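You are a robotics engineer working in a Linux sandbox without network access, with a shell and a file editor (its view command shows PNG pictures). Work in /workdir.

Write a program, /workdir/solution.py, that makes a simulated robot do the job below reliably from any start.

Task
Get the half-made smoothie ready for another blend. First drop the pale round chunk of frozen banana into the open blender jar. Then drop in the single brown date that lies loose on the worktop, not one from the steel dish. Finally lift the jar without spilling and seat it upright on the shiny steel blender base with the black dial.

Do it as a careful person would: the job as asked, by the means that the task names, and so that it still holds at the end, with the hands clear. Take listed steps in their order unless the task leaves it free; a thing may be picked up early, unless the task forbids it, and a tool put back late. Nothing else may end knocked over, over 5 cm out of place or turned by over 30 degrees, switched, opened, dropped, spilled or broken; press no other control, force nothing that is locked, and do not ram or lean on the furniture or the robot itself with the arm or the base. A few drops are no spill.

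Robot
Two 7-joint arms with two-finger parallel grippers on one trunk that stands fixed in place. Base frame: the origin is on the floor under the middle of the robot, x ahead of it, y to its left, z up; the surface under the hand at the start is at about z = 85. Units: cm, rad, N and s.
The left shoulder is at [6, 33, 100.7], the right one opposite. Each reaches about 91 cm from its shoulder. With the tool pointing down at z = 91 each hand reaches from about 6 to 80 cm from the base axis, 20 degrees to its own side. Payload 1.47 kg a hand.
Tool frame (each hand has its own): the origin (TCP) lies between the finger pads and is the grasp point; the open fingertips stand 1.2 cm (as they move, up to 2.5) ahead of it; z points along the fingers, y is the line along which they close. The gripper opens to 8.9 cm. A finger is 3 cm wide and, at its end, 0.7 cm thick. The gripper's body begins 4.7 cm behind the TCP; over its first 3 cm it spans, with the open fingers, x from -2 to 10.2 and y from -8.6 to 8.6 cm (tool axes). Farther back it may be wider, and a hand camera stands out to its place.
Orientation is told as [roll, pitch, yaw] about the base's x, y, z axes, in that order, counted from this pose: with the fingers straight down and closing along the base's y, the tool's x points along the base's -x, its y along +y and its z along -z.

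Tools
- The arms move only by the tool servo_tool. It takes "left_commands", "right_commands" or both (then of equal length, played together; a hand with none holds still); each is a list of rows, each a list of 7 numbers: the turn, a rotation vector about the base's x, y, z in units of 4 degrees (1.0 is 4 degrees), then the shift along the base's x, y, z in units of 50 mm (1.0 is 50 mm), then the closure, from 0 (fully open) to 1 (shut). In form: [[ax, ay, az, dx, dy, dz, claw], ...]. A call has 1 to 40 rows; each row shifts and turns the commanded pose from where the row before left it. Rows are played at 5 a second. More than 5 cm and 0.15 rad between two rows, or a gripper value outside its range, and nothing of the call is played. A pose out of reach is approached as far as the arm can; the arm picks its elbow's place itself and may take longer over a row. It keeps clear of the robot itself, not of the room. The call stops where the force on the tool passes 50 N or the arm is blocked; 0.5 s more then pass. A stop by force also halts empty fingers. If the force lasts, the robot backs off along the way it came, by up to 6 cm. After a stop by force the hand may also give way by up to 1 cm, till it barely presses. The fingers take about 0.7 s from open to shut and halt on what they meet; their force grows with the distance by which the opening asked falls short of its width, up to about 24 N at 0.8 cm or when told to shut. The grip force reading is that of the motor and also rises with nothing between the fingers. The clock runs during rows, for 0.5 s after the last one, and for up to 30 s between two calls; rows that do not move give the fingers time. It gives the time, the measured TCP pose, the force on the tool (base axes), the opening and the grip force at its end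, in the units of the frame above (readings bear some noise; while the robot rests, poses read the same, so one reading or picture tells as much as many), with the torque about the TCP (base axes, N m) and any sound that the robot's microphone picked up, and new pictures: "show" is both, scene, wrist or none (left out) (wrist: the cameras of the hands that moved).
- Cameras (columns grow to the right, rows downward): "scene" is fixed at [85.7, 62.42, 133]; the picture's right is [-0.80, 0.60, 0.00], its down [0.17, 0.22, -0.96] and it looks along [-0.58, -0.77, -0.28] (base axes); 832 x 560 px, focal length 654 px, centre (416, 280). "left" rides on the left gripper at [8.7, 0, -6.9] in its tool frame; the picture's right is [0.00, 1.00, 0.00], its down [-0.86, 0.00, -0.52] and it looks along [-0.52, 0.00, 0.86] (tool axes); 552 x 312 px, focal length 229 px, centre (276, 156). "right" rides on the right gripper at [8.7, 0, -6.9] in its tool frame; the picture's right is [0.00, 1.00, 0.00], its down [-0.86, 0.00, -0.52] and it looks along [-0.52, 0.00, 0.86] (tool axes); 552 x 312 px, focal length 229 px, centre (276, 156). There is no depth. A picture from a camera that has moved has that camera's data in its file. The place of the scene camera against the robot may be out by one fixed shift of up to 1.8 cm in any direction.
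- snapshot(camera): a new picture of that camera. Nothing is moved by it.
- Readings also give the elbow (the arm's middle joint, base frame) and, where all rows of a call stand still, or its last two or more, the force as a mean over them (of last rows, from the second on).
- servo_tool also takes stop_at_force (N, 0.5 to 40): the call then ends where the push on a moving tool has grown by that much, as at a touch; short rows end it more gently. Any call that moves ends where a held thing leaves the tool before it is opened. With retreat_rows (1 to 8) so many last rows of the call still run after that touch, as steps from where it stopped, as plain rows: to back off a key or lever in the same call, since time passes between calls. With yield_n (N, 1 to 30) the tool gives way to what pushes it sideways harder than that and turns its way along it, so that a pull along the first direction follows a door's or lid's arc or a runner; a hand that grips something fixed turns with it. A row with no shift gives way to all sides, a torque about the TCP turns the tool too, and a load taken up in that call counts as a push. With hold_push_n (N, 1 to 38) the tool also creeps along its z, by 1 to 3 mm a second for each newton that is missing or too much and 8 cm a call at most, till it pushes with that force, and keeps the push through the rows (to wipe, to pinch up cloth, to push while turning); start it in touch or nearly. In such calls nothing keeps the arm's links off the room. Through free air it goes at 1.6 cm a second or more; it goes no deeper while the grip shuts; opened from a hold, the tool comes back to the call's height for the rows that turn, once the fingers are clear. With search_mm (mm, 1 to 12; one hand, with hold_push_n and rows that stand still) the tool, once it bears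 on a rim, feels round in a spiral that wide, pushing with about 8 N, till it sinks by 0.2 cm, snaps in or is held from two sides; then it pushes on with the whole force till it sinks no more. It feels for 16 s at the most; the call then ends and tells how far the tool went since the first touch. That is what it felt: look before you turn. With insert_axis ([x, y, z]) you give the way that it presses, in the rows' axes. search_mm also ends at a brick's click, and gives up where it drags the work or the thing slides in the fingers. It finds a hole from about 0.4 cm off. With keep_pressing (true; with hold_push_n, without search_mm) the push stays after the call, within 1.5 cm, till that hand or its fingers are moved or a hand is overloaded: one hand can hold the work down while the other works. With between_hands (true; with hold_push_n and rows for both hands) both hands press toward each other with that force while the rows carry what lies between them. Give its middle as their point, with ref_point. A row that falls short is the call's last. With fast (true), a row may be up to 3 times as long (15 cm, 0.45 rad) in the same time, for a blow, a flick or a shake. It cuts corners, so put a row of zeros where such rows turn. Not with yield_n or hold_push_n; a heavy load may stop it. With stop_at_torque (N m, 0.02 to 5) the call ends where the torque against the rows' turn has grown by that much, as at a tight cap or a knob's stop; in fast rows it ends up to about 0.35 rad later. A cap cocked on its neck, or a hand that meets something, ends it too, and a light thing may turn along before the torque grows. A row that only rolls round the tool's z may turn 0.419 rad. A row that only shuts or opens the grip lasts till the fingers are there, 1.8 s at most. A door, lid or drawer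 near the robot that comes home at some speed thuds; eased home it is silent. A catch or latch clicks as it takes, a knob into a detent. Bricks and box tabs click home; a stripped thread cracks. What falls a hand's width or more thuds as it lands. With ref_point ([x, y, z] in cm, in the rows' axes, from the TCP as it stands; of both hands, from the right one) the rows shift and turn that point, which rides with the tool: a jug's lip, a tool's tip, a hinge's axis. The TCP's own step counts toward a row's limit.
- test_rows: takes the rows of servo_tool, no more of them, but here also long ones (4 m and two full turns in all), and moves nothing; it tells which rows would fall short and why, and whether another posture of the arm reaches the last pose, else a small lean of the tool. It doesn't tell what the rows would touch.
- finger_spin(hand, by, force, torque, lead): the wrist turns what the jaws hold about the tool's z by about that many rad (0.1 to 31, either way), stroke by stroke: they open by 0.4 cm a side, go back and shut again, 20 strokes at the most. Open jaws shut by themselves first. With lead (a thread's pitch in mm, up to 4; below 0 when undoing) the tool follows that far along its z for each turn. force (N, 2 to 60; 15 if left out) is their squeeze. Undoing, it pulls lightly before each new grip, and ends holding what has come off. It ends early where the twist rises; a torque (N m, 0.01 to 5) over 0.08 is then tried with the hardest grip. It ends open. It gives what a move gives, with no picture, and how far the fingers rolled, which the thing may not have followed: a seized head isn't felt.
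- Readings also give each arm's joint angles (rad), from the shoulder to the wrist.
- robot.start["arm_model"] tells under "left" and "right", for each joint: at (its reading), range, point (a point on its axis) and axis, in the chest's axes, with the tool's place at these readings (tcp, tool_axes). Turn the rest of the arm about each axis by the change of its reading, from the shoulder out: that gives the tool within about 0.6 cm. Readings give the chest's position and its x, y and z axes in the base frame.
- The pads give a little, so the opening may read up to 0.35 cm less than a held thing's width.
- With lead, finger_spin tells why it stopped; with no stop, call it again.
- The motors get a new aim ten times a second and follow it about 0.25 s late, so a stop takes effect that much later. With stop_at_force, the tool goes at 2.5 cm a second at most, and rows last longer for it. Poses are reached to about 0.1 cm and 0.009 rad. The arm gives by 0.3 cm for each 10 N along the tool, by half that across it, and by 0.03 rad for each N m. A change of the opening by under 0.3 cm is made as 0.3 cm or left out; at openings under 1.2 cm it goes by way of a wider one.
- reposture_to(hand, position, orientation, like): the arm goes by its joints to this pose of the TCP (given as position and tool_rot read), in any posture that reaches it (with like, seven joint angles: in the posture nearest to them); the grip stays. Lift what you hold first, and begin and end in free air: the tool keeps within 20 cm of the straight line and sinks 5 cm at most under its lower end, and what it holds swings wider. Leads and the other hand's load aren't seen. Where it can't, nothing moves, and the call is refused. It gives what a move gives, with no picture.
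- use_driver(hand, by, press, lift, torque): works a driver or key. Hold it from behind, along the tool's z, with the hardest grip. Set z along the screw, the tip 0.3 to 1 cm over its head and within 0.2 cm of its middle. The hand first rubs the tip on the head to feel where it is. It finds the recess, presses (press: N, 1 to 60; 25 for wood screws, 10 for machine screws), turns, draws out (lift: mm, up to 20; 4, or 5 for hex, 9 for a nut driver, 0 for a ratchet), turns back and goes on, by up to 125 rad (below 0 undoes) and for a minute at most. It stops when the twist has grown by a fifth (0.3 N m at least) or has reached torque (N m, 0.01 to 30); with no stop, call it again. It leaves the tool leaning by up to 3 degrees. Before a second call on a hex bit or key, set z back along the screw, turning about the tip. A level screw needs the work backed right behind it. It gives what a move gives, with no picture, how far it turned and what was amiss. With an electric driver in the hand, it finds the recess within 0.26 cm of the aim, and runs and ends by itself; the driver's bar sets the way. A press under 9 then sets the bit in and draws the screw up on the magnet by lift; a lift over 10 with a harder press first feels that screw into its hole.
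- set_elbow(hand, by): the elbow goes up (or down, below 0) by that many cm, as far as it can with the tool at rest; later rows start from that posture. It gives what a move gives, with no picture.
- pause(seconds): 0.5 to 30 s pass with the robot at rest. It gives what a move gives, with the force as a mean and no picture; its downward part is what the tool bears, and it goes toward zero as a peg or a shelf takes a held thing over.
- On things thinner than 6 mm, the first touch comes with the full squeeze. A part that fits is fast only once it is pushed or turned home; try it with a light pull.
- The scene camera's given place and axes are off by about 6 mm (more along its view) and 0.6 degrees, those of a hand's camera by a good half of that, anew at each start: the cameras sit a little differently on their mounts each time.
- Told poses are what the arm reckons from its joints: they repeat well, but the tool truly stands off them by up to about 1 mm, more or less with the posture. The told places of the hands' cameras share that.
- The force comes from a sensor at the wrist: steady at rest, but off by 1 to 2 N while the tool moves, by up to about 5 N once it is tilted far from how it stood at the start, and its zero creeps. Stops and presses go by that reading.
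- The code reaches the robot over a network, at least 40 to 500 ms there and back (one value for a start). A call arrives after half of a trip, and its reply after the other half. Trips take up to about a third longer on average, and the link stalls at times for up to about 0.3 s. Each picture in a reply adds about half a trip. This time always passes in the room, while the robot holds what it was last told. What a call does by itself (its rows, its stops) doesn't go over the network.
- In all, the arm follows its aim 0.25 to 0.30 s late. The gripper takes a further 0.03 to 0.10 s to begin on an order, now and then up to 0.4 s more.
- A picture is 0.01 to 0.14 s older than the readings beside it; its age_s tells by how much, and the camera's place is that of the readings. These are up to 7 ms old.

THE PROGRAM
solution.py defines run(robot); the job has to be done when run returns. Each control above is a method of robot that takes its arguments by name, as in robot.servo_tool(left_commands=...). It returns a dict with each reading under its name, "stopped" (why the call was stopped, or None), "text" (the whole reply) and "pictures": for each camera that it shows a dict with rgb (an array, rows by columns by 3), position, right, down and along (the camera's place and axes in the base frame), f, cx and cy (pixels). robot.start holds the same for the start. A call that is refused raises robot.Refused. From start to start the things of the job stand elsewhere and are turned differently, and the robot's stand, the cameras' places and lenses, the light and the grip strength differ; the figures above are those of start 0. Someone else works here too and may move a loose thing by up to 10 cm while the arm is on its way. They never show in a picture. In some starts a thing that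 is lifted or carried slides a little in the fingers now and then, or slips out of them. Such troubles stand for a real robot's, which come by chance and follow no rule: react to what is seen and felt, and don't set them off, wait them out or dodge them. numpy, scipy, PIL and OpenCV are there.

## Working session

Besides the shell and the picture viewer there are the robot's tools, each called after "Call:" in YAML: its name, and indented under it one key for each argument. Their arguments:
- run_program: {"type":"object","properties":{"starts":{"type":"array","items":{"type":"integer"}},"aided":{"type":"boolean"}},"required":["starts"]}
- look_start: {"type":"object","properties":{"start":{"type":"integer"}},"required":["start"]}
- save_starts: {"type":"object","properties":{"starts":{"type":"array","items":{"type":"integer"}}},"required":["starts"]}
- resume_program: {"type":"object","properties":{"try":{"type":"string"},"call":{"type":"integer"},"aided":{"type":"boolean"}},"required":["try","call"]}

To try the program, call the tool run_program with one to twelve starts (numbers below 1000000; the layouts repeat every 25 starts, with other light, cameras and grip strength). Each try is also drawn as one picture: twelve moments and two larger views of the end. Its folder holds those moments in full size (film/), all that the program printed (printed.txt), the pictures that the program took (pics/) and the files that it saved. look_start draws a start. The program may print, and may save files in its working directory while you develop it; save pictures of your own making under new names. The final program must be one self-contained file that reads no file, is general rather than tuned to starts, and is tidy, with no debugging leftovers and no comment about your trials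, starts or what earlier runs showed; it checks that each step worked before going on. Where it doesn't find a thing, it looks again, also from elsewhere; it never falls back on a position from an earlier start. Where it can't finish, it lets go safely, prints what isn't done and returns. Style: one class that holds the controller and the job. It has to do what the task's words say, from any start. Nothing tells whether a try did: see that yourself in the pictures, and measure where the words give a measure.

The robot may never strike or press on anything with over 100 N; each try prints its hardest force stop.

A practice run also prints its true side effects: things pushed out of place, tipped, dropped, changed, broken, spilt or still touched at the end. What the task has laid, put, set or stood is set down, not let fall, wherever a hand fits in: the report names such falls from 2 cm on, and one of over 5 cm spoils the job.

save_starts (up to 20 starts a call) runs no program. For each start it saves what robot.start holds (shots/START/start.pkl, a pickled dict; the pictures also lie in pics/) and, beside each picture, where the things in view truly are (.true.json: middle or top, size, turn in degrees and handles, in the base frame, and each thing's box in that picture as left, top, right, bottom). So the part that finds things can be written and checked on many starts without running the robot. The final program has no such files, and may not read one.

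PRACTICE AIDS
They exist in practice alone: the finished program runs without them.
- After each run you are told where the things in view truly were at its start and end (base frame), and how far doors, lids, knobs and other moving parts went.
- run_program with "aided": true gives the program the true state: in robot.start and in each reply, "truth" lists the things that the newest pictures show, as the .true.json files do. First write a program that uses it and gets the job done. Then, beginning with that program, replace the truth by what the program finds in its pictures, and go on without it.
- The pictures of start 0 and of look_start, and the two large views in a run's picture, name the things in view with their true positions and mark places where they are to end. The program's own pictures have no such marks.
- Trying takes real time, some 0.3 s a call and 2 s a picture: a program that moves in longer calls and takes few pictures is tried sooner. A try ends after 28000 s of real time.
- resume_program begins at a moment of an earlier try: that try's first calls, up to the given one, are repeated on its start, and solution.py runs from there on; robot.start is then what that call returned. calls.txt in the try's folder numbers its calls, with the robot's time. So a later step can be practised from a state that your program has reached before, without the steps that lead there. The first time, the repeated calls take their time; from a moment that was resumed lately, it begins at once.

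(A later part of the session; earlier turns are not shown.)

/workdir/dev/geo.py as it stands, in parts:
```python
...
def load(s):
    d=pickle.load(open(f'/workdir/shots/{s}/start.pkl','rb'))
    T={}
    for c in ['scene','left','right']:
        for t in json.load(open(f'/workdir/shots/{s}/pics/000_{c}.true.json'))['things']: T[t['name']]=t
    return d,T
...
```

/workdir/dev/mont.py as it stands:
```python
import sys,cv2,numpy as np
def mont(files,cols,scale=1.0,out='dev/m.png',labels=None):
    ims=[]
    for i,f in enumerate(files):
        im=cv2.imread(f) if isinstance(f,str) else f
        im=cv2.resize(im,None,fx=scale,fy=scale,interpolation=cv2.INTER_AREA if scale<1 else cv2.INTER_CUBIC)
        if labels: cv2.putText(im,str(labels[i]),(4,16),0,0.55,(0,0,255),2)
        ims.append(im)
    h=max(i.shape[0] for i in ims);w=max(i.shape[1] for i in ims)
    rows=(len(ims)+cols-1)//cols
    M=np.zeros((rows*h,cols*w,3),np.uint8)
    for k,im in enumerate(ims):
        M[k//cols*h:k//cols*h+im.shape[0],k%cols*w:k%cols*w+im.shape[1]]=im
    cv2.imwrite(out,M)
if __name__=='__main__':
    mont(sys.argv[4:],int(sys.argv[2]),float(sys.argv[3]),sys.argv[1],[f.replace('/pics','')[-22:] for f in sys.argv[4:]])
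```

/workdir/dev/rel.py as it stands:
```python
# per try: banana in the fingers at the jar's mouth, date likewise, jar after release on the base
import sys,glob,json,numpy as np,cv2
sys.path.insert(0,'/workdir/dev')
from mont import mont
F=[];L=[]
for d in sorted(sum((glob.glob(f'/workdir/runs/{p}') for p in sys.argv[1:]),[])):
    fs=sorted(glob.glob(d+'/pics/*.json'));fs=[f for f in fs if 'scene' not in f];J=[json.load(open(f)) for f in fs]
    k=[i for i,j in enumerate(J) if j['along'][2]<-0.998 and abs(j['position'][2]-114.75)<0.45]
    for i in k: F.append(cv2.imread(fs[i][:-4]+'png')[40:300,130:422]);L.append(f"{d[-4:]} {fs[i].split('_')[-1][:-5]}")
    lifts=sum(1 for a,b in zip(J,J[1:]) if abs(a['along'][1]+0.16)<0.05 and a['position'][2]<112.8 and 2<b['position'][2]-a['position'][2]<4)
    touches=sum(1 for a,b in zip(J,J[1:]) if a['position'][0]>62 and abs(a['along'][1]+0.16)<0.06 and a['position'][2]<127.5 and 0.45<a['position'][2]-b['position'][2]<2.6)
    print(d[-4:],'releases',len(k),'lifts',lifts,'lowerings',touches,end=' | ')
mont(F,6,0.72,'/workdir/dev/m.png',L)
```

```bash
cd /workdir && python3 - <<'E'
import glob,json,numpy as np
d='runs/034_start1079'
for f in sorted(glob.glob(d+'/pics/*.json')):
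    j=json.load(open(f))
    if 'scene' in f: continue
    p=np.array(j['position']);R=np.array([j['right'],j['down'],j['along']]).T
    M=np.array([[0,1,0],[-0.856,0,-0.517],[-0.517,0,0.856]]).T
    A=R@M.T
    print(f.split('/')[-1],np.round(p-A@[8.7,0,-6.9],1),np.round(j['along'],2))
E
```

```text
000_left.json [ 31.7  23.1 127. ] [ 0.52 -0.   -0.86]
000_right.json [ 31.6  -6.1 128.2] [ 0.52 -0.   -0.86]
001_left.json [ 34.9  34.  119.9] [ 0.08  0.   -1.  ]
003_right.json [ 35.1 -33.8 120.1] [ 0.09 -0.   -1.  ]
005_left.json [ 42.    5.  120.9] [ 0.24  0.   -0.97]
006_left.json [ 64.3   8.3 113.9] [-0. -0. -1.]
008_left.json [ 64.7   6.8 114.4] [-0.   -0.01 -1.  ]
009_left.json [ 42.1   5.  120.8] [ 0.23 -0.   -0.97]
010_left.json [ 37.5  14.2 113.8] [ 0. -0. -1.]
012_left.json [ 42.    5.1 120.9] [ 0.24 -0.   -0.97]
013_left.json [ 40.8  35.9 113.8] [-0. -0. -1.]
016_left.json [ 44.6  36.5 110. ] [-0.51 -0.04 -0.86]
017_left.json [44.9 36.4 98.6] [-0.51 -0.04 -0.86]
019_left.json [44.9 36.4 92.2] [-0.51 -0.04 -0.86]
023_left.json [ 44.9  36.4 109.9] [-0.52 -0.05 -0.86]
024_left.json [ 38.7  13.4 112.8] [-0.  0. -1.]
026_left.json [ 39.8  12.8 104.3] [-0.  0. -1.]
031_left.json [ 39.1  13.2 112.8] [-0.  0. -1.]
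033_left.json [ 35.   33.9 119.9] [ 0.08 -0.01 -1.  ]
034_right.json [ 33.1 -16.1 114.1] [-0. -0. -1.]
036_right.json [ 36.9 -13.9 110.2] [-0.39 -0.34 -0.86]
038_right.json [ 37.  -13.8  98.9] [-0.39 -0.34 -0.86]
040_right.json [ 37.  -13.8  92.3] [-0.39 -0.34 -0.86]
044_right.json [ 37.  -13.9 110.1] [-0.39 -0.34 -0.86]
045_right.json [ 39.9  10.6 113. ] [-0. -0. -1.]
047_right.json [ 40.7  11.8 104.5] [ 0. -0. -1.]
052_right.json [ 40.1  11.4 113.1] [-0. -0. -1.]
054_right.json [ 35.1 -33.9 120. ] [ 0.08  0.   -1.  ]
055_left.json [ 64.6   6.9 114.3] [-0. -0. -1.]
057_left.json [ 34.2  20.9 112.1] [-0.02 -0.16 -0.99]
058_left.json [ 37.   19.5 106.5] [-0.02 -0.16 -0.99]
060_left.json [ 40.2  18.7 101. ] [-0.02 -0.16 -0.99]
061_left.json [ 40.2  18.6 101. ] [-0.02 -0.16 -0.99]
062_left.json [ 40.2  18.6 103.9] [-0.02 -0.15 -0.99]
064_left.json [ 40.4  19.  118.8] [-0.03 -0.18 -0.98]
065_left.json [ 68.3  13.1 118.8] [-0.04 -0.18 -0.98]
067_left.json [ 68.6  13.2 116.2] [-0.07 -0.23 -0.97]
068_left.json [ 68.5  13.2 116.3] [-0.07 -0.22 -0.97]
069_left.json [ 68.5  13.2 114.4] [-0.07 -0.23 -0.97]
072_left.json [ 64.   15.1 123.1] [-0.07 -0.23 -0.97]
073_left.json [ 34.9  34.  119.9] [ 0.08 -0.   -1.  ]
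```

```bash
cd /workdir && cat > dev/slide.py <<'E'
# per unlogged try: slide and lean of the jar in the pinch; offset of each grasp from the layout's true place
import sys,glob,json,numpy as np
M=np.array([[0,1,0],[-0.856,0,-0.517],[-0.517,0,0.856]]).T
for d in sorted(sum((glob.glob(f'/workdir/runs/{p}') for p in sys.argv[1:]),[])):
    s=int(d.split('start')[-1]);T={}
    for k in range(s%25,100,25):
        for f in glob.glob(f'/workdir/shots/{k}/pics/*.true.json'):
            for t in json.load(open(f))['things']: T.setdefault(t['name'],t.get('centre',t.get('top')))
    P=[]
    for f in sorted(glob.glob(d+'/pics/*.json')):
        if 'scene' in f: continue
        j=json.load(open(f));R=np.array([j['right'],j['down'],j['along']]).T
        P.append((np.array(j['position'])-R@M.T@[8.7,0,-6.9],np.array(j['along']),f[-10:-5]))
    low=[p for p in P if p[0][2]<93]
    off=[min(np.hypot(*(p[0][:2]-T[n][:2])) for n in('frozen banana chunk','pitted date')) for p in low]
    pin=[p for p in P if abs(p[1][1]+0.16)<0.03 and 100.3<p[0][2]<102.4]
    jo=np.hypot(*(pin[0][0][:2]-T['blender jar'][:2]-np.array([-0.45,6.2])))
    seat=[p for p in P if p[0][0]>T['blender seat'][0]-3 and p[1][1]<-0.08 and p[0][2]<118]
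    last=min(seat,key=lambda p:p[0][2])
    print(s,'food off',np.round(off,1),'jar off %.1f'%jo,'slide %.1f'%(last[0][2]-12.4-pin[-1][0][2]),'lean %.1f'%np.degrees(np.arccos(min(1,last[1]@pin[-1][1]/np.linalg.norm(last[1])/np.linalg.norm(pin[-1][1])))))
E
python3 dev/slide.py '033_*' '034_*'
```

```text
1060 food off [0.3 0.5] jar off 0.5 slide 0.1 lean 0.7
1061 food off [1.5 0.6] jar off 0.7 slide 0.0 lean 1.1
1062 food off [0.6 0.4] jar off 0.4 slide 0.5 lean 0.5
1063 food off [0.4 0.5] jar off 0.5 slide -0.1 lean 3.3
1064 food off [0.7 0.2] jar off 0.7 slide -0.0 lean 1.1
1065 food off [0.4 0.7] jar off 0.5 slide -0.0 lean 0.8
1066 food off [0.4 0.6] jar off 0.5 slide -0.1 lean 1.0
1067 food off [1.2 0.5] jar off 0.3 slide -0.0 lean 0.5
1068 food off [0.4 1.1] jar off 0.5 slide -0.1 lean 1.0
1069 food off [0.4 0.2] jar off 0.4 slide -0.0 lean 0.6
1070 food off [0.9 0.4] jar off 0.5 slide -0.0 lean 1.3
1071 food off [1.  0.3] jar off 0.4 slide -0.0 lean 0.8
1072 food off [0.2 0.8] jar off 0.4 slide 0.0 lean 0.4
1073 food off [1.1 0.3] jar off 0.2 slide -0.0 lean 0.6
1074 food off [0.5 0.5] jar off 0.5 slide -0.0 lean 1.1
1075 food off [1.2 0.3] jar off 0.2 slide 0.0 lean 0.6
1076 food off [0.6 0.5] jar off 0.8 slide -0.1 lean 0.7
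1077 food off [1.5 0.4] jar off 0.5 slide 0.5 lean 0.7
1078 food off [1.5 0.4] jar off 0.3 slide -0.0 lean 0.2
1079 food off [0.2 0.6] jar off 0.1 slide 1.0 lean 4.7
1080 food off [0.2 0.5] jar off 0.3 slide -0.1 lean 1.0
1081 food off [0.1 0.3] jar off 0.4 slide -0.0 lean 0.8
1082 food off [0.9 0.5] jar off 0.6 slide -0.0 lean 0.6
1083 food off [0.2 0.9] jar off 0.1 slide 0.3 lean 3.6
```

Call:
run_program:
  starts: [1084,1085,1086,1087,1088,1089,1090,1091,1092,1093,1094,1095]

```text
start 1084: the program ran to its end; ended at 150 s after 54 calls; force stops 0; side effects: none; picture: runs/035_start1084/film.png
truly, at the start (base frame, cm): frozen banana chunk middle [47.9, 28.0, 86.2], turned -167.0 degrees; blender jar middle [44.7, -5.2, 94.4], turned 7.0 degrees; pitted date middle [39.3, -29.3, 85.8], turned -19.0 degrees; blender seat top [73.8, 16.9, 97.4], turned -90.0 degrees
truly, at the end (base frame, cm): blender jar middle [73.7, 16.9, 106.8], turned 6.0 degrees
truly, parts that move: blender speed dial turns from 0 (shut) to 100 (open) degrees: 0 at the start, 0 to 0 on the way, 0 at the end; blender drive coupling turns from 0 (shut) to 360 (open) degrees: 0 at the start, 0 to 0 on the way, -0 at the end; left cupboard door turns from 0 (shut) to 108 (open) degrees: 0 at the start, 0 to 0 on the way, 0 at the end; right cupboard door turns from 0 (shut) to 108 (open) degrees: 0 at the start, 0 to 0 on the way, 0 at the end; food processor dial turns from 0 (shut) to 60 (open) degrees: 0 at the start, 0 to 0 on the way, 0 at the end
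Done: the banana and the date are in the jar, and the jar is seated on its base.

start 1085: the program ran to its end; ended at 172 s after 53 calls; force stops 0; side effects: none; picture: runs/035_start1085/film.png
truly, at the start (base frame, cm): frozen banana chunk middle [39.4, 30.7, 86.2], turned -122.0 degrees; blender jar middle [50.5, 5.9, 94.4], turned 170.0 degrees; pitted date middle [40.0, -21.2, 85.8], turned -122.0 degrees; blender seat top [73.8, 6.9, 97.4], turned -90.0 degrees
truly, at the end (base frame, cm): blender jar middle [73.8, 6.9, 106.8], turned 168.0 degrees
truly, parts that move: blender drive coupling turns from 0 (shut) to 360 (open) degrees: 0 at the start, 0 to 0 on the way, -0 at the end; blender speed dial turns from 0 (shut) to 100 (open) degrees: 0 at the start, 0 to 0 on the way, 0 at the end; left cupboard door turns from 0 (shut) to 108 (open) degrees: 0 at the start, 0 to 0 on the way, 0 at the end; right cupboard door turns from 0 (shut) to 108 (open) degrees: 0 at the start, 0 to 0 on the way, 0 at the end
Done: the banana and the date are in the jar, and the jar is seated on its base.

start 1086: the program ran to its end; ended at 151 s after 51 calls; force stops 0; side effects: none; picture: runs/035_start1086/film.png
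truly, at the start (base frame, cm): frozen banana chunk middle [57.2, 46.3, 86.2], turned -88.0 degrees; blender jar middle [43.0, 4.4, 94.4], turned -98.0 degrees; pitted date middle [55.5, -35.5, 85.8], turned -13.0 degrees; blender seat top [73.8, 11.9, 97.4], turned -90.0 degrees
truly, at the end (base frame, cm): blender jar middle [73.6, 12.0, 106.8], turned -99.0 degrees
truly, parts that move: blender speed dial turns from 0 (shut) to 100 (open) degrees: 0 at the start, 0 to 0 on the way, 0 at the end; blender drive coupling turns from 0 (shut) to 360 (open) degrees: 0 at the start, 0 to 0 on the way, 0 at the end; food processor dial turns from 0 (shut) to 60 (open) degrees: 0 at the start, 0 to 0 on the way, 0 at the end; pulse button slides from 0 (shut) to 3 (open) mm: -0 at the start, -0 to -0 on the way, -0 at the end; kitchen scale tare button slides from 0 (shut) to 2 (open) mm: -0 at the start, -0 to -0 on the way, -0 at the end; microwave door turns from 0 (shut) to 100 (open) degrees: 0 at the start, 0 to 0 on the way, 0 at the end; microwave timer dial turns from 0 (shut) to 300 (open) degrees: 0 at the start, 0 to 0 on the way, 0 at the end
Done: the banana and the date are in the jar, and the jar is seated on its base.

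start 1087: the program ran to its end; ended at 205 s after 65 calls; force stops 0; side effects: none; picture: runs/035_start1087/film.png
truly, at the start (base frame, cm): frozen banana chunk middle [44.9, 38.9, 86.2], turned 134.0 degrees; blender jar middle [38.7, 3.5, 94.4], turned -69.0 degrees; pitted date middle [55.3, -7.2, 85.8], turned -121.0 degrees; blender seat top [68.8, 11.9, 97.4], turned -90.0 degrees; blender speed dial middle [61.7, 7.1, 89.0], turned to 0.0 degrees (shut 0.0, open 100.0)
truly, at the end (base frame, cm): blender jar middle [68.7, 11.9, 106.8], turned -74.0 degrees; blender seat top [68.8, 11.9, 97.4], turned -90.0 degrees; plastic milk jug middle [66.1, 40.5, 92.5], turned 120.0 degrees
truly, parts that move: blender speed dial turns from 0 (shut) to 100 (open) degrees: 0 at the start, 0 to 0 on the way, 0 at the end; blender drive coupling turns from 0 (shut) to 360 (open) degrees: 0 at the start, 0 to 0 on the way, -0 at the end; food processor dial turns from 0 (shut) to 60 (open) degrees: 0 at the start, 0 to 0 on the way, 0 at the end; pulse button slides from 0 (shut) to 3 (open) mm: -0 at the start, -0 to -0 on the way, -0 at the end; microwave door turns from 0 (shut) to 100 (open) degrees: 0 at the start, 0 to 0 on the way, 0 at the end
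Done: the banana and the date are in the jar, and the jar is seated on its base.

start 1088: the program ran to its end; ended at 156 s after 53 calls; force stops 0; side effects: none; picture: runs/035_start1088/film.png
truly, at the start (base frame, cm): frozen banana chunk middle [30.5, 27.5, 86.2], turned 144.0 degrees; blender jar middle [47.4, -2.5, 94.4], turned 0.0 degrees; pitted date middle [40.0, -45.5, 85.8], turned 111.0 degrees; blender seat top [63.8, 6.9, 97.4], turned -90.0 degrees; blender speed dial middle [56.7, 2.1, 89.0], turned to 0.0 degrees (shut 0.0, open 100.0); blender drive coupling middle [63.8, 6.9, 96.8], turned to 0.0 degrees (shut 0.0, open 360.0)
truly, at the end (base frame, cm): blender jar middle [63.8, 7.0, 106.8], turned -4.0 degrees; blender seat top [63.8, 6.9, 97.4], turned -90.0 degrees; plastic milk jug middle [61.1, 35.5, 92.5], turned 120.0 degrees; tall glass middle [59.0, 48.0, 91.8], turned -90.0 degrees
truly, parts that move: blender speed dial turns from 0 (shut) to 100 (open) degrees: 0 at the start, 0 to 0 on the way, 0 at the end; blender drive coupling turns from 0 (shut) to 360 (open) degrees: 0 at the start, 0 to 0 on the way, -0 at the end
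Done: the banana and the date are in the jar, and the jar is seated on its base.

start 1089: the program ran to its end; ended at 150 s after 54 calls; force stops 0; side effects: none; picture: runs/035_start1089/film.png
truly, at the start (base frame, cm): frozen banana chunk middle [33.5, 41.8, 86.2], turned 89.0 degrees; blender jar middle [39.9, -0.4, 94.4], turned 60.0 degrees; pitted date middle [46.8, -15.7, 85.8], turned -16.0 degrees; blender seat top [68.8, 6.9, 97.4], turned -90.0 degrees; blender speed dial middle [61.7, 2.1, 89.0], turned to 0.0 degrees (shut 0.0, open 100.0); blender drive coupling middle [68.8, 6.9, 96.8], turned to 0.0 degrees (shut 0.0, open 360.0)
truly, at the end (base frame, cm): blender jar middle [68.8, 7.0, 106.8], turned 59.0 degrees; plastic milk jug middle [66.1, 35.5, 92.5], turned 120.0 degrees; tall glass middle [64.0, 48.0, 91.8], turned -90.0 degrees
truly, parts that move: blender speed dial turns from 0 (shut) to 100 (open) degrees: 0 at the start, 0 to 0 on the way, 0 at the end; blender drive coupling turns from 0 (shut) to 360 (open) degrees: 0 at the start, 0 to 0 on the way, -0 at the end; microwave door turns from 0 (shut) to 100 (open) degrees: 0 at the start, 0 to 0 on the way, 0 at the end; food processor dial turns from 0 (shut) to 60 (open) degrees: 0 at the start, 0 to 0 on the way, 0 at the end
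Done: the banana and the date are in the jar, and the jar is seated on its base.

start 1090: the program ran to its end; ended at 154 s after 54 calls; force stops 0; side effects: none; picture: runs/035_start1090/film.png
truly, at the start (base frame, cm): frozen banana chunk middle [45.3, 34.3, 86.2], turned -61.0 degrees; blender jar middle [42.3, 19.2, 94.4], turned -54.0 degrees; pitted date middle [54.9, -10.3, 85.8], turned -67.0 degrees; blender seat top [68.7, 11.9, 97.4], turned -90.0 degrees
truly, at the end (base frame, cm): blender jar middle [68.8, 11.8, 106.8], turned -53.0 degrees; plastic milk jug middle [66.1, 40.5, 92.5], turned 120.0 degrees
truly, parts that move: blender drive coupling turns from 0 (shut) to 360 (open) degrees: 0 at the start, 0 to 0 on the way, 0 at the end; blender speed dial turns from 0 (shut) to 100 (open) degrees: 0 at the start, 0 to 0 on the way, 0 at the end; food processor dial turns from 0 (shut) to 60 (open) degrees: 0 at the start, 0 to 0 on the way, 0 at the end; microwave door turns from 0 (shut) to 100 (open) degrees: 0 at the start, 0 to 0 on the way, 0 at the end
Done: the banana and the date are in the jar, and the jar is seated on its base.

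start 1091: the program ran to its end; ended at 135 s after 51 calls; force stops 0; side effects: none; picture: runs/035_start1091/film.png
truly, at the start (base frame, cm): frozen banana chunk middle [47.5, 21.6, 86.2], turned 156.0 degrees; blender jar middle [43.3, 2.5, 94.4], turned 83.0 degrees; pitted date middle [41.6, -41.0, 85.8], turned 49.0 degrees; blender seat top [68.8, 6.9, 97.4], turned -90.0 degrees; blender drive coupling middle [68.8, 6.9, 96.8], turned to 0.0 degrees (shut 0.0, open 360.0); blender speed dial middle [61.7, 2.1, 89.0], turned to 0.0 degrees (shut 0.0, open 100.0)
truly, at the end (base frame, cm): blender jar middle [68.7, 7.0, 106.8], turned 83.0 degrees; plastic milk jug middle [66.1, 35.5, 92.5], turned 120.0 degrees; tall glass middle [64.0, 48.0, 91.8], turned -90.0 degrees
truly, parts that move: blender drive coupling turns from 0 (shut) to 360 (open) degrees: 0 at the start, 0 to 0 on the way, 0 at the end; blender speed dial turns from 0 (shut) to 100 (open) degrees: 0 at the start, 0 to 0 on the way, 0 at the end; microwave door turns from 0 (shut) to 100 (open) degrees: 0 at the start, 0 to 0 on the way, 0 at the end; food processor dial turns from 0 (shut) to 60 (open) degrees: 0 at the start, 0 to 0 on the way, 0 at the end
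Done: the banana and the date are in the jar, and the jar is seated on its base.

start 1092: the program ran to its end; ended at 159 s after 52 calls; force stops 0; side effects: none; picture: runs/035_start1092/film.png
truly, at the start (base frame, cm): frozen banana chunk middle [53.1, 44.3, 86.2], turned 144.0 degrees; blender jar middle [49.2, 7.0, 94.4], turned -91.0 degrees; pitted date middle [55.3, -41.7, 85.8], turned -98.0 degrees; blender seat top [68.8, 6.9, 97.4], turned -90.0 degrees; blender speed dial middle [61.7, 2.1, 89.0], turned to 0.0 degrees (shut 0.0, open 100.0)
truly, at the end (base frame, cm): blender jar middle [68.7, 7.0, 106.8], turned -96.0 degrees; plastic milk jug middle [66.1, 35.5, 92.5], turned 120.0 degrees; tall glass middle [64.0, 48.0, 91.8], turned -90.0 degrees
truly, parts that move: blender speed dial turns from 0 (shut) to 100 (open) degrees: 0 at the start, 0 to 0 on the way, 0 at the end; blender drive coupling turns from 0 (shut) to 360 (open) degrees: 0 at the start, 0 to 0 on the way, 0 at the end; food processor dial turns from 0 (shut) to 60 (open) degrees: 0 at the start, 0 to 0 on the way, 0 at the end; kitchen scale tare button slides from 0 (shut) to 2 (open) mm: -0 at the start, -0 to -0 on the way, -0 at the end; microwave power dial turns from 0 (shut) to 180 (open) degrees: 180 at the start, 180 to 180 on the way, 180 at the end; microwave door turns from 0 (shut) to 100 (open) degrees: 0 at the start, 0 to 0 on the way, 0 at the end; microwave timer dial turns from 0 (shut) to 300 (open) degrees: 0 at the start, 0 to 0 on the way, 0 at the end
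Done: the banana and the date are in the jar, and the jar is seated on its base.

start 1093: the program ran to its end; ended at 149 s after 54 calls; force stops 0; side effects: none; picture: runs/035_start1093/film.png
truly, at the start (base frame, cm): frozen banana chunk middle [39.6, 40.8, 86.2], turned 57.0 degrees; blender jar middle [43.1, -12.0, 94.4], turned 4.0 degrees; pitted date middle [54.6, -10.2, 85.8], turned 62.0 degrees; blender seat top [73.8, 6.9, 97.4], turned -90.0 degrees
truly, at the end (base frame, cm): blender jar middle [73.7, 6.8, 106.8], turned 4.0 degrees; blender seat top [73.8, 6.9, 97.4], turned -90.0 degrees
truly, parts that move: blender drive coupling turns from 0 (shut) to 360 (open) degrees: 0 at the start, 0 to 0 on the way, -0 at the end; blender speed dial turns from 0 (shut) to 100 (open) degrees: 0 at the start, 0 to 0 on the way, 0 at the end; microwave door turns from 0 (shut) to 100 (open) degrees: 0 at the start, 0 to 0 on the way, 0 at the end; right cupboard door turns from 0 (shut) to 108 (open) degrees: 0 at the start, 0 to 0 on the way, 0 at the end
Done: the banana and the date are in the jar, and the jar is seated on its base.

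start 1094: the program ran to its end; ended at 146 s after 54 calls; force stops 0; side effects: none; picture: runs/035_start1094/film.png
truly, at the start (base frame, cm): frozen banana chunk middle [41.5, 31.9, 86.2], turned 45.0 degrees; blender jar middle [43.7, 12.1, 94.4], turned 55.0 degrees; pitted date middle [43.8, -27.7, 85.8], turned -158.0 degrees; blender seat top [68.8, 6.9, 97.4], turned -90.0 degrees
truly, at the end (base frame, cm): blender jar middle [68.8, 6.9, 106.8], turned 52.0 degrees; plastic milk jug middle [66.1, 35.5, 92.5], turned 120.0 degrees; tall glass middle [64.0, 48.0, 91.8], turned -90.0 degrees
truly, parts that move: blender drive coupling turns from 0 (shut) to 360 (open) degrees: 0 at the start, 0 to 0 on the way, -0 at the end; blender speed dial turns from 0 (shut) to 100 (open) degrees: 0 at the start, 0 to 0 on the way, 0 at the end; microwave door turns from 0 (shut) to 100 (open) degrees: 0 at the start, 0 to 0 on the way, 0 at the end; food processor dial turns from 0 (shut) to 60 (open) degrees: 0 at the start, 0 to 0 on the way, 0 at the end
Done: the banana and the date are in the jar, and the jar is seated on its base.

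start 1095: the program ran to its end; ended at 138 s after 50 calls; force stops 0; side effects: none; picture: runs/035_start1095/film.png
truly, at the start (base frame, cm): frozen banana chunk middle [51.0, 12.8, 86.2], turned 46.0 degrees; blender jar middle [46.0, 0.4, 94.4], turned 175.0 degrees; pitted date middle [35.9, -41.8, 85.8], turned -111.0 degrees; blender seat top [68.8, 6.9, 97.4], turned -90.0 degrees; blender drive coupling middle [68.8, 6.9, 96.8], turned to 0.0 degrees (shut 0.0, open 360.0); blender speed dial middle [61.7, 2.1, 89.0], turned to 0.0 degrees (shut 0.0, open 100.0)
truly, at the end (base frame, cm): blender jar middle [68.8, 7.0, 106.8], turned 175.0 degrees; plastic milk jug middle [66.1, 35.5, 92.5], turned 120.0 degrees; tall glass middle [64.0, 48.0, 91.8], turned -90.0 degrees
truly, parts that move: blender drive coupling turns from 0 (shut) to 360 (open) degrees: 0 at the start, 0 to 0 on the way, 0 at the end; blender speed dial turns from 0 (shut) to 100 (open) degrees: 0 at the start, 0 to 0 on the way, 0 at the end; food processor dial turns from 0 (shut) to 60 (open) degrees: 0 at the start, 0 to 0 on the way, 0 at the end
Done: the banana and the date are in the jar, and the jar is seated on its base.
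```

```bash
cd /workdir; python3 dev/slide.py '035_*'; python3 dev/rel.py '035_*'; echo; cat > dev/poses.py <<'E'
import glob,json,sys,numpy as np
M=np.array([[0,1,0],[-0.856,0,-0.517],[-0.517,0,0.856]]).T
for f in sorted(glob.glob('/workdir/runs/'+sys.argv[1]+'/pics/*.json')):
    j=json.load(open(f))
    if 'scene' in f: continue
    R=np.array([j['right'],j['down'],j['along']]).T
    print(f.split('/')[-1],np.round(np.array(j['position'])-R@M.T@[8.7,0,-6.9],1),np.round(j['along'],2))
E
python3 dev/poses.py 035_start1087 | tail -28
```

```text
1084 food off [0.4 0.5] jar off 0.2 slide -0.1 lean 0.8
1085 food off [0.3 0.6] jar off 0.2 slide 0.0 lean 0.7
1086 food off [1.2 0.5] jar off 0.2 slide -0.0 lean 0.8
1087 food off [0.3 0.3] jar off 0.4 slide 0.5 lean 1.5
1088 food off [0.8 0.1] jar off 0.7 slide -0.1 lean 1.4
1089 food off [0.2 0.4] jar off 0.2 slide 0.0 lean 0.4
1090 food off [0.4 0.4] jar off 0.2 slide -0.0 lean 0.5
1091 food off [0.6 0.2] jar off 0.3 slide -0.0 lean 1.9
1092 food off [1.  0.3] jar off 0.5 slide -0.0 lean 1.1
1093 food off [0.1 1.1] jar off 0.1 slide 0.1 lean 0.4
1094 food off [0.3 0.5] jar off 0.3 slide -0.0 lean 1.0
1095 food off [2.4 0.5] jar off 0.3 slide -0.0 lean 1.0
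1084 releases 2 lifts 1 lowerings 1 | 1085 releases 2 lifts 1 lowerings 1 | 1086 releases 2 lifts 1 lowerings 1 | 1087 releases 2 lifts 2 lowerings 1 | 1088 releases 2 lifts 1 lowerings 1 | 1089 releases 2 lifts 1 lowerings 1 | 1090 releases 2 lifts 1 lowerings 1 | 1091 releases 2 lifts 1 lowerings 1 | 1092 releases 2 lifts 1 lowerings 1 | 1093 releases 2 lifts 1 lowerings 1 | 1094 releases 2 lifts 1 lowerings 1 | 1095 releases 2 lifts 1 lowerings 1 | 
047_right.json [ 55.1  -7.4 109.9] [-0.44  0.28 -0.85]
048_right.json [ 37.5   1.9 112.8] [-0.  0. -1.]
050_right.json [ 37.6   2.4 104.3] [-0.  0. -1.]
055_right.json [ 36.8   1.4 112.8] [-0.  0. -1.]
057_right.json [ 34.9 -34.4 119.8] [ 0.08 -0.   -1.  ]
058_left.json [ 64.5  12.5 114.4] [-0.  0. -1.]
060_left.json [ 31.2  11.1 112.3] [-0.02 -0.15 -0.99]
061_left.json [ 34.8  11.  106.7] [-0.02 -0.15 -0.99]
063_left.json [ 38.1  10.  101.1] [-0.02 -0.15 -0.99]
064_left.json [ 38.1  10.  101.2] [-0.02 -0.16 -0.99]
065_left.json [ 38.1  10.1 104.2] [-0.02 -0.15 -0.99]
067_left.json [ 38.   10.  104.5] [-0.02 -0.15 -0.99]
068_left.json [ 38.   10.2 104.6] [-0.02 -0.16 -0.99]
071_left.json [ 33.1  11.6 113.1] [-0.02 -0.17 -0.99]
072_left.json [ 35.6   6.5 113.9] [-0.01 -0.   -1.  ]
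073_left.json [ 64.5  12.4 114.4] [-0.01 -0.01 -1.  ]
075_left.json [ 31.8  11.7 112.2] [-0.02 -0.16 -0.99]
076_left.json [ 34.6  11.  106.7] [-0.02 -0.16 -0.99]
077_left.json [ 38.   10.  101.1] [-0.02 -0.16 -0.99]
079_left.json [ 38.   10.  101.2] [-0.02 -0.16 -0.99]
080_left.json [ 38.1   9.9 104. ] [-0.03 -0.15 -0.99]
081_left.json [ 38.   10.  119.2] [-0.02 -0.16 -0.99]
083_left.json [ 68.3  18.  119.1] [-0.05 -0.17 -0.98]
084_left.json [ 68.4  18.  115.9] [-0.05 -0.17 -0.98]
085_left.json [ 68.4  18.  116. ] [-0.05 -0.17 -0.98]
087_left.json [ 68.3  18.1 114.1] [-0.05 -0.17 -0.98]
089_left.json [ 63.7  19.5 122.7] [-0.05 -0.17 -0.98]
090_left.json [ 35.   33.9 119.9] [ 0.08  0.   -1.  ]
```

View /workdir/dev/m.png

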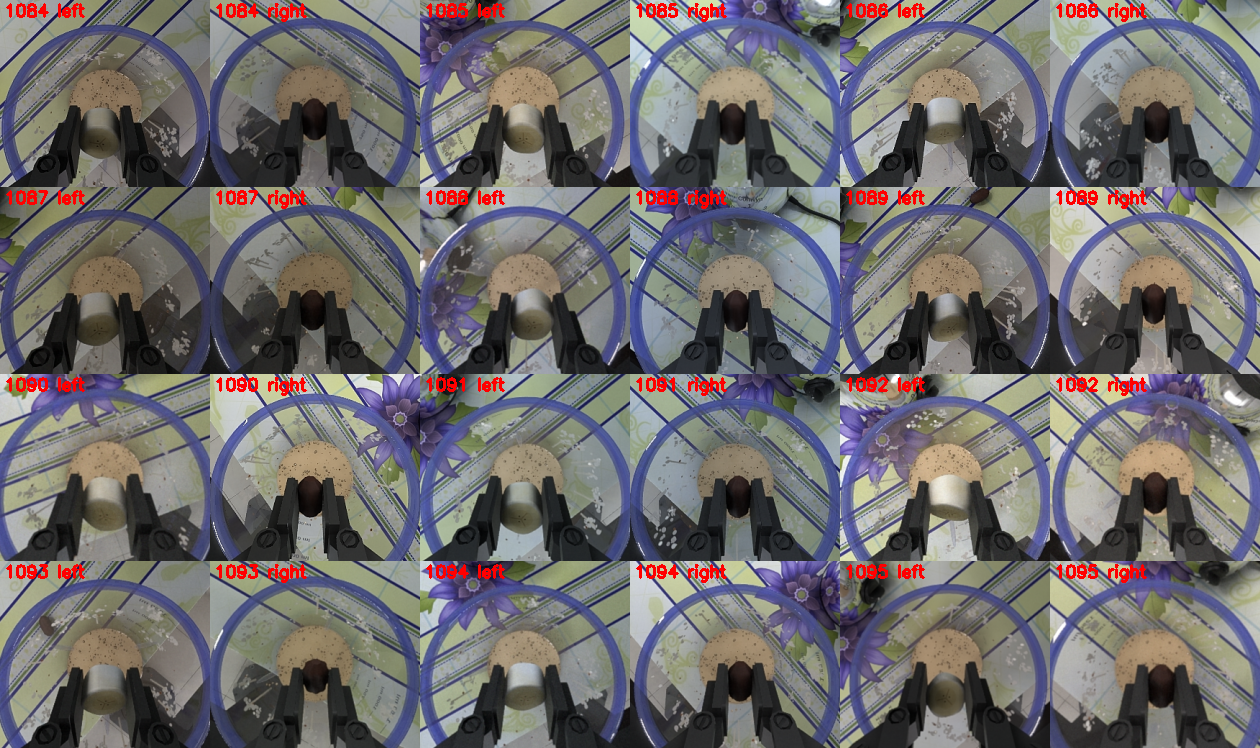

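```bash
cd /workdir && python3 - <<'E'
import sys
sys.path.insert(0,'dev')
from mont import mont
d='runs/035_start1087/pics/'
n=['064','065','067','068','080','089']
mont([d+k+'_left.png' for k in n],3,0.75,'dev/m.png',n)
E
cat runs/035_start1087/printed.txt
```

```text
Done: the banana and the date are in the jar, and the jar is seated on its base.
```

View /workdir/dev/m.png

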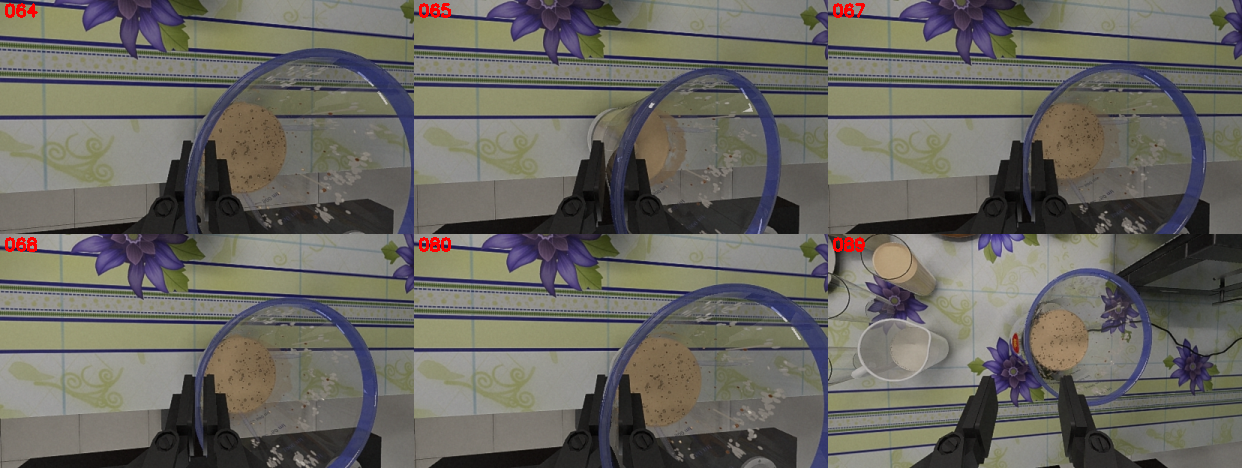

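Call:
run_program:
  starts: [31421,57722,141423,173224,271825,314151,466927,602203,693129,707105,866031,999982]

```text
start 31421: the program ran to its end; ended at 162 s after 52 calls; force stops 0; side effects: none; picture: runs/036_start31421/film.png
truly, at the start (base frame, cm): frozen banana chunk middle [57.7, 40.3, 86.2], turned 147.0 degrees; blender jar middle [53.3, -12.7, 94.4], turned -120.0 degrees; pitted date middle [52.5, -50.6, 85.8], turned -7.0 degrees; blender seat top [73.8, 6.9, 97.4], turned -90.0 degrees
truly, at the end (base frame, cm): blender jar middle [73.7, 6.8, 106.8], turned -119.0 degrees; blender seat top [73.8, 6.9, 97.4], turned -90.0 degrees
truly, parts that move: blender drive coupling turns from 0 (shut) to 360 (open) degrees: 0 at the start, 0 to 0 on the way, -0 at the end; blender speed dial turns from 0 (shut) to 100 (open) degrees: 0 at the start, 0 to 0 on the way, 0 at the end; food processor dial turns from 0 (shut) to 60 (open) degrees: 0 at the start, 0 to 0 on the way, 0 at the end; kitchen scale tare button slides from 0 (shut) to 2 (open) mm: -0 at the start, -0 to -0 on the way, -0 at the end; microwave door turns from 0 (shut) to 100 (open) degrees: 0 at the start, 0 to 0 on the way, 0 at the end; microwave power dial turns from 0 (shut) to 180 (open) degrees: 180 at the start, 180 to 180 on the way, 180 at the end; microwave timer dial turns from 0 (shut) to 300 (open) degrees: 0 at the start, 0 to 0 on the way, 0 at the end
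Done: the banana and the date are in the jar, and the jar is seated on its base.

start 57722: the program ran to its end; ended at 141 s after 52 calls; force stops 0; side effects: none; picture: runs/036_start57722/film.png
truly, at the start (base frame, cm): frozen banana chunk middle [41.9, 38.1, 86.2], turned 107.0 degrees; blender jar middle [49.8, 8.2, 94.4], turned 146.0 degrees; pitted date middle [45.4, -13.4, 85.8], turned -101.0 degrees; blender seat top [68.8, 6.9, 97.4], turned -90.0 degrees
truly, at the end (base frame, cm): blender jar middle [68.8, 6.9, 106.8], turned 143.0 degrees; plastic milk jug middle [66.1, 35.5, 92.5], turned 120.0 degrees; tall glass middle [64.0, 48.0, 91.8], turned -90.0 degrees
truly, parts that move: blender drive coupling turns from 0 (shut) to 360 (open) degrees: 0 at the start, 0 to 0 on the way, 0 at the end; blender speed dial turns from 0 (shut) to 100 (open) degrees: 0 at the start, 0 to 0 on the way, 0 at the end; microwave door turns from 0 (shut) to 100 (open) degrees: 0 at the start, 0 to 0 on the way, 0 at the end
Done: the banana and the date are in the jar, and the jar is seated on its base.

start 141423: the program ran to its end; ended at 149 s after 52 calls; force stops 0; side effects: none; picture: runs/036_start141423/film.png
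truly, at the start (base frame, cm): frozen banana chunk middle [52.4, 33.7, 86.2], turned 1.0 degrees; blender jar middle [40.5, 15.3, 94.4], turned -30.0 degrees; pitted date middle [50.5, -21.6, 85.8], turned 142.0 degrees; blender seat top [68.8, 6.9, 97.4], turned -90.0 degrees; blender speed dial middle [61.7, 2.1, 89.0], turned to 0.0 degrees (shut 0.0, open 100.0); blender drive coupling middle [68.8, 6.9, 96.8], turned to 0.0 degrees (shut 0.0, open 360.0)
truly, at the end (base frame, cm): blender jar middle [68.7, 6.9, 106.8], turned -27.0 degrees; plastic milk jug middle [66.1, 35.5, 92.5], turned 120.0 degrees; tall glass middle [64.0, 48.0, 91.8], turned -90.0 degrees
truly, parts that move: blender speed dial turns from 0 (shut) to 100 (open) degrees: 0 at the start, 0 to 0 on the way, 0 at the end; blender drive coupling turns from 0 (shut) to 360 (open) degrees: 0 at the start, 0 to 0 on the way, 0 at the end; microwave door turns from 0 (shut) to 100 (open) degrees: 0 at the start, 0 to 0 on the way, 0 at the end; food processor dial turns from 0 (shut) to 60 (open) degrees: 0 at the start, 0 to 0 on the way, 0 at the end
Done: the banana and the date are in the jar, and the jar is seated on its base.

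start 173224: the program ran to its end; ended at 172 s after 53 calls; force stops 0; side effects: none; picture: runs/036_start173224/film.png
truly, at the start (base frame, cm): frozen banana chunk middle [52.7, 47.9, 86.2], turned 13.0 degrees; blender jar middle [43.9, -5.4, 94.4], turned 34.0 degrees; pitted date middle [58.6, -32.8, 85.8], turned 159.0 degrees; blender seat top [73.8, 6.9, 97.4], turned -90.0 degrees
truly, at the end (base frame, cm): blender jar middle [73.7, 7.0, 106.8], turned 31.0 degrees
truly, parts that move: blender drive coupling turns from 0 (shut) to 360 (open) degrees: 0 at the start, 0 to 0 on the way, -0 at the end; blender speed dial turns from 0 (shut) to 100 (open) degrees: 0 at the start, 0 to 0 on the way, 0 at the end; food processor dial turns from 0 (shut) to 60 (open) degrees: 0 at the start, 0 to 0 on the way, 0 at the end; microwave door turns from 0 (shut) to 100 (open) degrees: 0 at the start, 0 to 0 on the way, 0 at the end; microwave power dial turns from 0 (shut) to 180 (open) degrees: 180 at the start, 180 to 180 on the way, 180 at the end; microwave timer dial turns from 0 (shut) to 300 (open) degrees: 0 at the start, 0 to 0 on the way, 0 at the end; right cupboard door turns from 0 (shut) to 108 (open) degrees: 0 at the start, 0 to 0 on the way, 0 at the end
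Done: the banana and the date are in the jar, and the jar is seated on its base.

start 271825: the program ran to its end; ended at 138 s after 52 calls; force stops 0; side effects: none; picture: runs/036_start271825/film.png
truly, at the start (base frame, cm): frozen banana chunk middle [34.3, 20.9, 86.2], turned 88.0 degrees; blender jar middle [47.2, 12.4, 94.4], turned 128.0 degrees; pitted date middle [51.4, -16.6, 85.8], turned -65.0 degrees; blender seat top [68.8, 11.9, 97.4], turned -90.0 degrees; blender speed dial middle [61.7, 7.1, 89.0], turned to 0.0 degrees (shut 0.0, open 100.0)
truly, at the end (base frame, cm): blender jar middle [68.8, 11.9, 106.8], turned 128.0 degrees; plastic milk jug middle [66.1, 40.5, 92.5], turned 120.0 degrees
truly, parts that move: blender speed dial turns from 0 (shut) to 100 (open) degrees: 0 at the start, 0 to 0 on the way, 0 at the end; blender drive coupling turns from 0 (shut) to 360 (open) degrees: 0 at the start, 0 to 0 on the way, -0 at the end; food processor dial turns from 0 (shut) to 60 (open) degrees: 0 at the start, 0 to 0 on the way, 0 at the end; microwave door turns from 0 (shut) to 100 (open) degrees: 0 at the start, 0 to 0 on the way, 0 at the end
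Done: the banana and the date are in the jar, and the jar is seated on its base.

start 314151: the program ran to its end; ended at 168 s after 56 calls; force stops 0; side effects: none; picture: runs/036_start314151/film.png
truly, at the start (base frame, cm): frozen banana chunk middle [51.0, 24.2, 86.2], turned 141.0 degrees; blender jar middle [45.9, -4.4, 94.4], turned 45.0 degrees; pitted date middle [53.8, -34.8, 85.8], turned 0.0 degrees; blender seat top [68.8, 11.9, 97.4], turned -90.0 degrees; blender drive coupling middle [68.8, 11.9, 96.8], turned to 0.0 degrees (shut 0.0, open 360.0); blender speed dial middle [61.7, 7.1, 89.0], turned to 0.0 degrees (shut 0.0, open 100.0)
truly, at the end (base frame, cm): blender jar middle [68.7, 12.1, 106.8], turned 43.0 degrees; plastic milk jug middle [66.1, 40.5, 92.5], turned 120.0 degrees
truly, parts that move: blender drive coupling turns from 0 (shut) to 360 (open) degrees: 0 at the start, 0 to 0 on the way, -0 at the end; blender speed dial turns from 0 (shut) to 100 (open) degrees: 0 at the start, 0 to 0 on the way, 0 at the end; microwave power dial turns from 0 (shut) to 180 (open) degrees: 180 at the start, 180 to 180 on the way, 180 at the end; microwave door turns from 0 (shut) to 100 (open) degrees: 0 at the start, 0 to 0 on the way, 0 at the end; microwave timer dial turns from 0 (shut) to 300 (open) degrees: 0 at the start, 0 to 0 on the way, 0 at the end; food processor dial turns from 0 (shut) to 60 (open) degrees: 0 at the start, 0 to 0 on the way, 0 at the end
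Done: the banana and the date are in the jar, and the jar is seated on its base.

start 466927: the program ran to its end; ended at 179 s after 50 calls; force stops 0; side effects: none; picture: runs/036_start466927/film.png
truly, at the start (base frame, cm): frozen banana chunk middle [59.2, 31.8, 86.2], turned 103.0 degrees; blender jar middle [44.3, -3.7, 94.4], turned -18.0 degrees; pitted date middle [56.5, -34.4, 85.8], turned -70.0 degrees; blender seat top [73.8, 6.9, 97.4], turned -90.0 degrees
truly, at the end (base frame, cm): blender jar middle [73.8, 6.8, 106.8], turned -17.0 degrees; blender seat top [73.8, 6.9, 97.4], turned -90.0 degrees
truly, parts that move: blender drive coupling turns from 0 (shut) to 360 (open) degrees: 0 at the start, 0 to 0 on the way, 0 at the end; blender speed dial turns from 0 (shut) to 100 (open) degrees: 0 at the start, 0 to 0 on the way, 0 at the end; food processor dial turns from 0 (shut) to 60 (open) degrees: 0 at the start, 0 to 0 on the way, 0 at the end; microwave door turns from 0 (shut) to 100 (open) degrees: 0 at the start, 0 to 0 on the way, 0 at the end; microwave power dial turns from 0 (shut) to 180 (open) degrees: 180 at the start, 180 to 180 on the way, 180 at the end; microwave timer dial turns from 0 (shut) to 300 (open) degrees: 0 at the start, 0 to 0 on the way, 0 at the end; right cupboard door turns from 0 (shut) to 108 (open) degrees: 0 at the start, 0 to 0 on the way, 0 at the end
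Done: the banana and the date are in the jar, and the jar is seated on its base.

start 602203: the program ran to its end; ended at 165 s after 53 calls; force stops 0; side effects: none; picture: runs/036_start602203/film.png
truly, at the start (base frame, cm): frozen banana chunk middle [58.2, 52.6, 86.2], turned 9.0 degrees; blender jar middle [51.6, 11.0, 94.4], turned 128.0 degrees; pitted date middle [50.4, -8.9, 85.8], turned 17.0 degrees; blender seat top [73.8, 6.9, 97.4], turned -90.0 degrees
truly, at the end (base frame, cm): blender jar middle [73.7, 6.9, 106.8], turned 131.0 degrees
truly, parts that move: blender drive coupling turns from 0 (shut) to 360 (open) degrees: 0 at the start, 0 to 0 on the way, 0 at the end; blender speed dial turns from 0 (shut) to 100 (open) degrees: 0 at the start, 0 to 0 on the way, 0 at the end; food processor dial turns from 0 (shut) to 60 (open) degrees: 0 at the start, 0 to 0 on the way, 0 at the end; pulse button slides from 0 (shut) to 3 (open) mm: -0 at the start, -0 to -0 on the way, -0 at the end; kitchen scale tare button slides from 0 (shut) to 2 (open) mm: -0 at the start, -0 to -0 on the way, -0 at the end; right cupboard door turns from 0 (shut) to 108 (open) degrees: 0 at the start, 0 to 0 on the way, 0 at the end
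Done: the banana and the date are in the jar, and the jar is seated on its base.

start 693129: the program ran to its end; ended at 151 s after 53 calls; force stops 0; side effects: none; picture: runs/036_start693129/film.png
truly, at the start (base frame, cm): frozen banana chunk middle [44.7, 36.5, 86.2], turned -47.0 degrees; blender jar middle [40.7, 12.4, 94.4], turned -125.0 degrees; pitted date middle [36.5, -14.1, 85.8], turned 130.0 degrees; blender seat top [68.8, 6.9, 97.4], turned -90.0 degrees
truly, at the end (base frame, cm): blender jar middle [68.7, 6.8, 106.8], turned -126.0 degrees; plastic milk jug middle [66.1, 35.5, 92.5], turned 120.0 degrees; tall glass middle [64.0, 48.0, 91.8], turned -90.0 degrees
truly, parts that move: blender drive coupling turns from 0 (shut) to 360 (open) degrees: 0 at the start, 0 to 0 on the way, 0 at the end; blender speed dial turns from 0 (shut) to 100 (open) degrees: 0 at the start, 0 to 0 on the way, 0 at the end
Done: the banana and the date are in the jar, and the jar is seated on its base.

start 707105: the program ran to its end; ended at 160 s after 50 calls; force stops 0; side effects: none; picture: runs/036_start707105/film.png
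truly, at the start (base frame, cm): frozen banana chunk middle [36.0, 18.0, 86.2], turned 85.0 degrees; blender jar middle [54.3, -17.2, 94.4], turned -72.0 degrees; pitted date middle [35.9, -18.6, 85.8], turned -84.0 degrees; blender seat top [68.8, 1.9, 97.4], turned -90.0 degrees
truly, at the end (base frame, cm): blender jar middle [68.7, 1.8, 106.8], turned -75.0 degrees; plastic milk jug middle [66.1, 30.5, 92.5], turned 120.0 degrees; tall glass middle [64.0, 43.0, 91.8], turned -90.0 degrees
truly, parts that move: blender drive coupling turns from 0 (shut) to 360 (open) degrees: 0 at the start, 0 to 0 on the way, 0 at the end; blender speed dial turns from 0 (shut) to 100 (open) degrees: 0 at the start, 0 to 0 on the way, 0 at the end; food processor dial turns from 0 (shut) to 60 (open) degrees: 0 at the start, 0 to 0 on the way, 0 at the end; microwave door turns from 0 (shut) to 100 (open) degrees: 0 at the start, 0 to 0 on the way, 0 at the end; right cupboard door turns from 0 (shut) to 108 (open) degrees: 0 at the start, 0 to 0 on the way, 0 at the end
Done: the banana and the date are in the jar, and the jar is seated on its base.

start 866031: the program ran to its end; ended at 164 s after 52 calls; force stops 0; side effects: none; picture: runs/036_start866031/film.png
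truly, at the start (base frame, cm): frozen banana chunk middle [52.6, 14.2, 86.2], turned -73.0 degrees; blender jar middle [39.3, 2.4, 94.4], turned 55.0 degrees; pitted date middle [53.6, -46.4, 85.8], turned -94.0 degrees; blender seat top [68.8, 6.9, 97.4], turned -90.0 degrees; blender drive coupling middle [68.8, 6.9, 96.8], turned to 0.0 degrees (shut 0.0, open 360.0); blender speed dial middle [61.7, 2.1, 89.0], turned to 0.0 degrees (shut 0.0, open 100.0)
truly, at the end (base frame, cm): blender jar middle [68.8, 6.8, 106.8], turned 56.0 degrees; blender seat top [68.8, 6.9, 97.4], turned -90.0 degrees; plastic milk jug middle [66.1, 35.5, 92.5], turned 120.0 degrees; tall glass middle [64.0, 48.0, 91.8], turned -90.0 degrees
truly, parts that move: blender drive coupling turns from 0 (shut) to 360 (open) degrees: 0 at the start, 0 to 0 on the way, -0 at the end; blender speed dial turns from 0 (shut) to 100 (open) degrees: 0 at the start, 0 to 0 on the way, 0 at the end; microwave power dial turns from 0 (shut) to 180 (open) degrees: 180 at the start, 180 to 180 on the way, 180 at the end; microwave timer dial turns from 0 (shut) to 300 (open) degrees: 0 at the start, 0 to 0 on the way, 0 at the end; microwave door turns from 0 (shut) to 100 (open) degrees: 0 at the start, 0 to 0 on the way, 0 at the end; food processor dial turns from 0 (shut) to 60 (open) degrees: 0 at the start, 0 to 0 on the way, 0 at the end
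Done: the banana and the date are in the jar, and the jar is seated on its base.

start 999982: the program ran to its end; ended at 175 s after 63 calls; force stops 0; side effects: none; picture: runs/036_start999982/film.png
truly, at the start (base frame, cm): frozen banana chunk middle [38.8, 23.7, 86.2], turned -158.0 degrees; blender jar middle [40.0, 5.3, 94.4], turned 158.0 degrees; pitted date middle [53.0, -11.7, 85.8], turned 14.0 degrees; blender seat top [68.8, 11.9, 97.4], turned -90.0 degrees; blender drive coupling middle [68.8, 11.9, 96.8], turned to 0.0 degrees (shut 0.0, open 360.0); blender speed dial middle [61.7, 7.1, 89.0], turned to 0.0 degrees (shut 0.0, open 100.0)
truly, at the end (base frame, cm): blender jar middle [68.7, 12.1, 106.8], turned 154.0 degrees; plastic milk jug middle [66.1, 40.5, 92.5], turned 120.0 degrees
truly, parts that move: blender drive coupling turns from 0 (shut) to 360 (open) degrees: 0 at the start, 0 to 0 on the way, -0 at the end; blender speed dial turns from 0 (shut) to 100 (open) degrees: 0 at the start, 0 to 0 on the way, 0 at the end; microwave door turns from 0 (shut) to 100 (open) degrees: 0 at the start, 0 to 0 on the way, 0 at the end; food processor dial turns from 0 (shut) to 60 (open) degrees: 0 at the start, 0 to 0 on the way, 0 at the end
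Done: the banana and the date are in the jar, and the jar is seated on its base.
```

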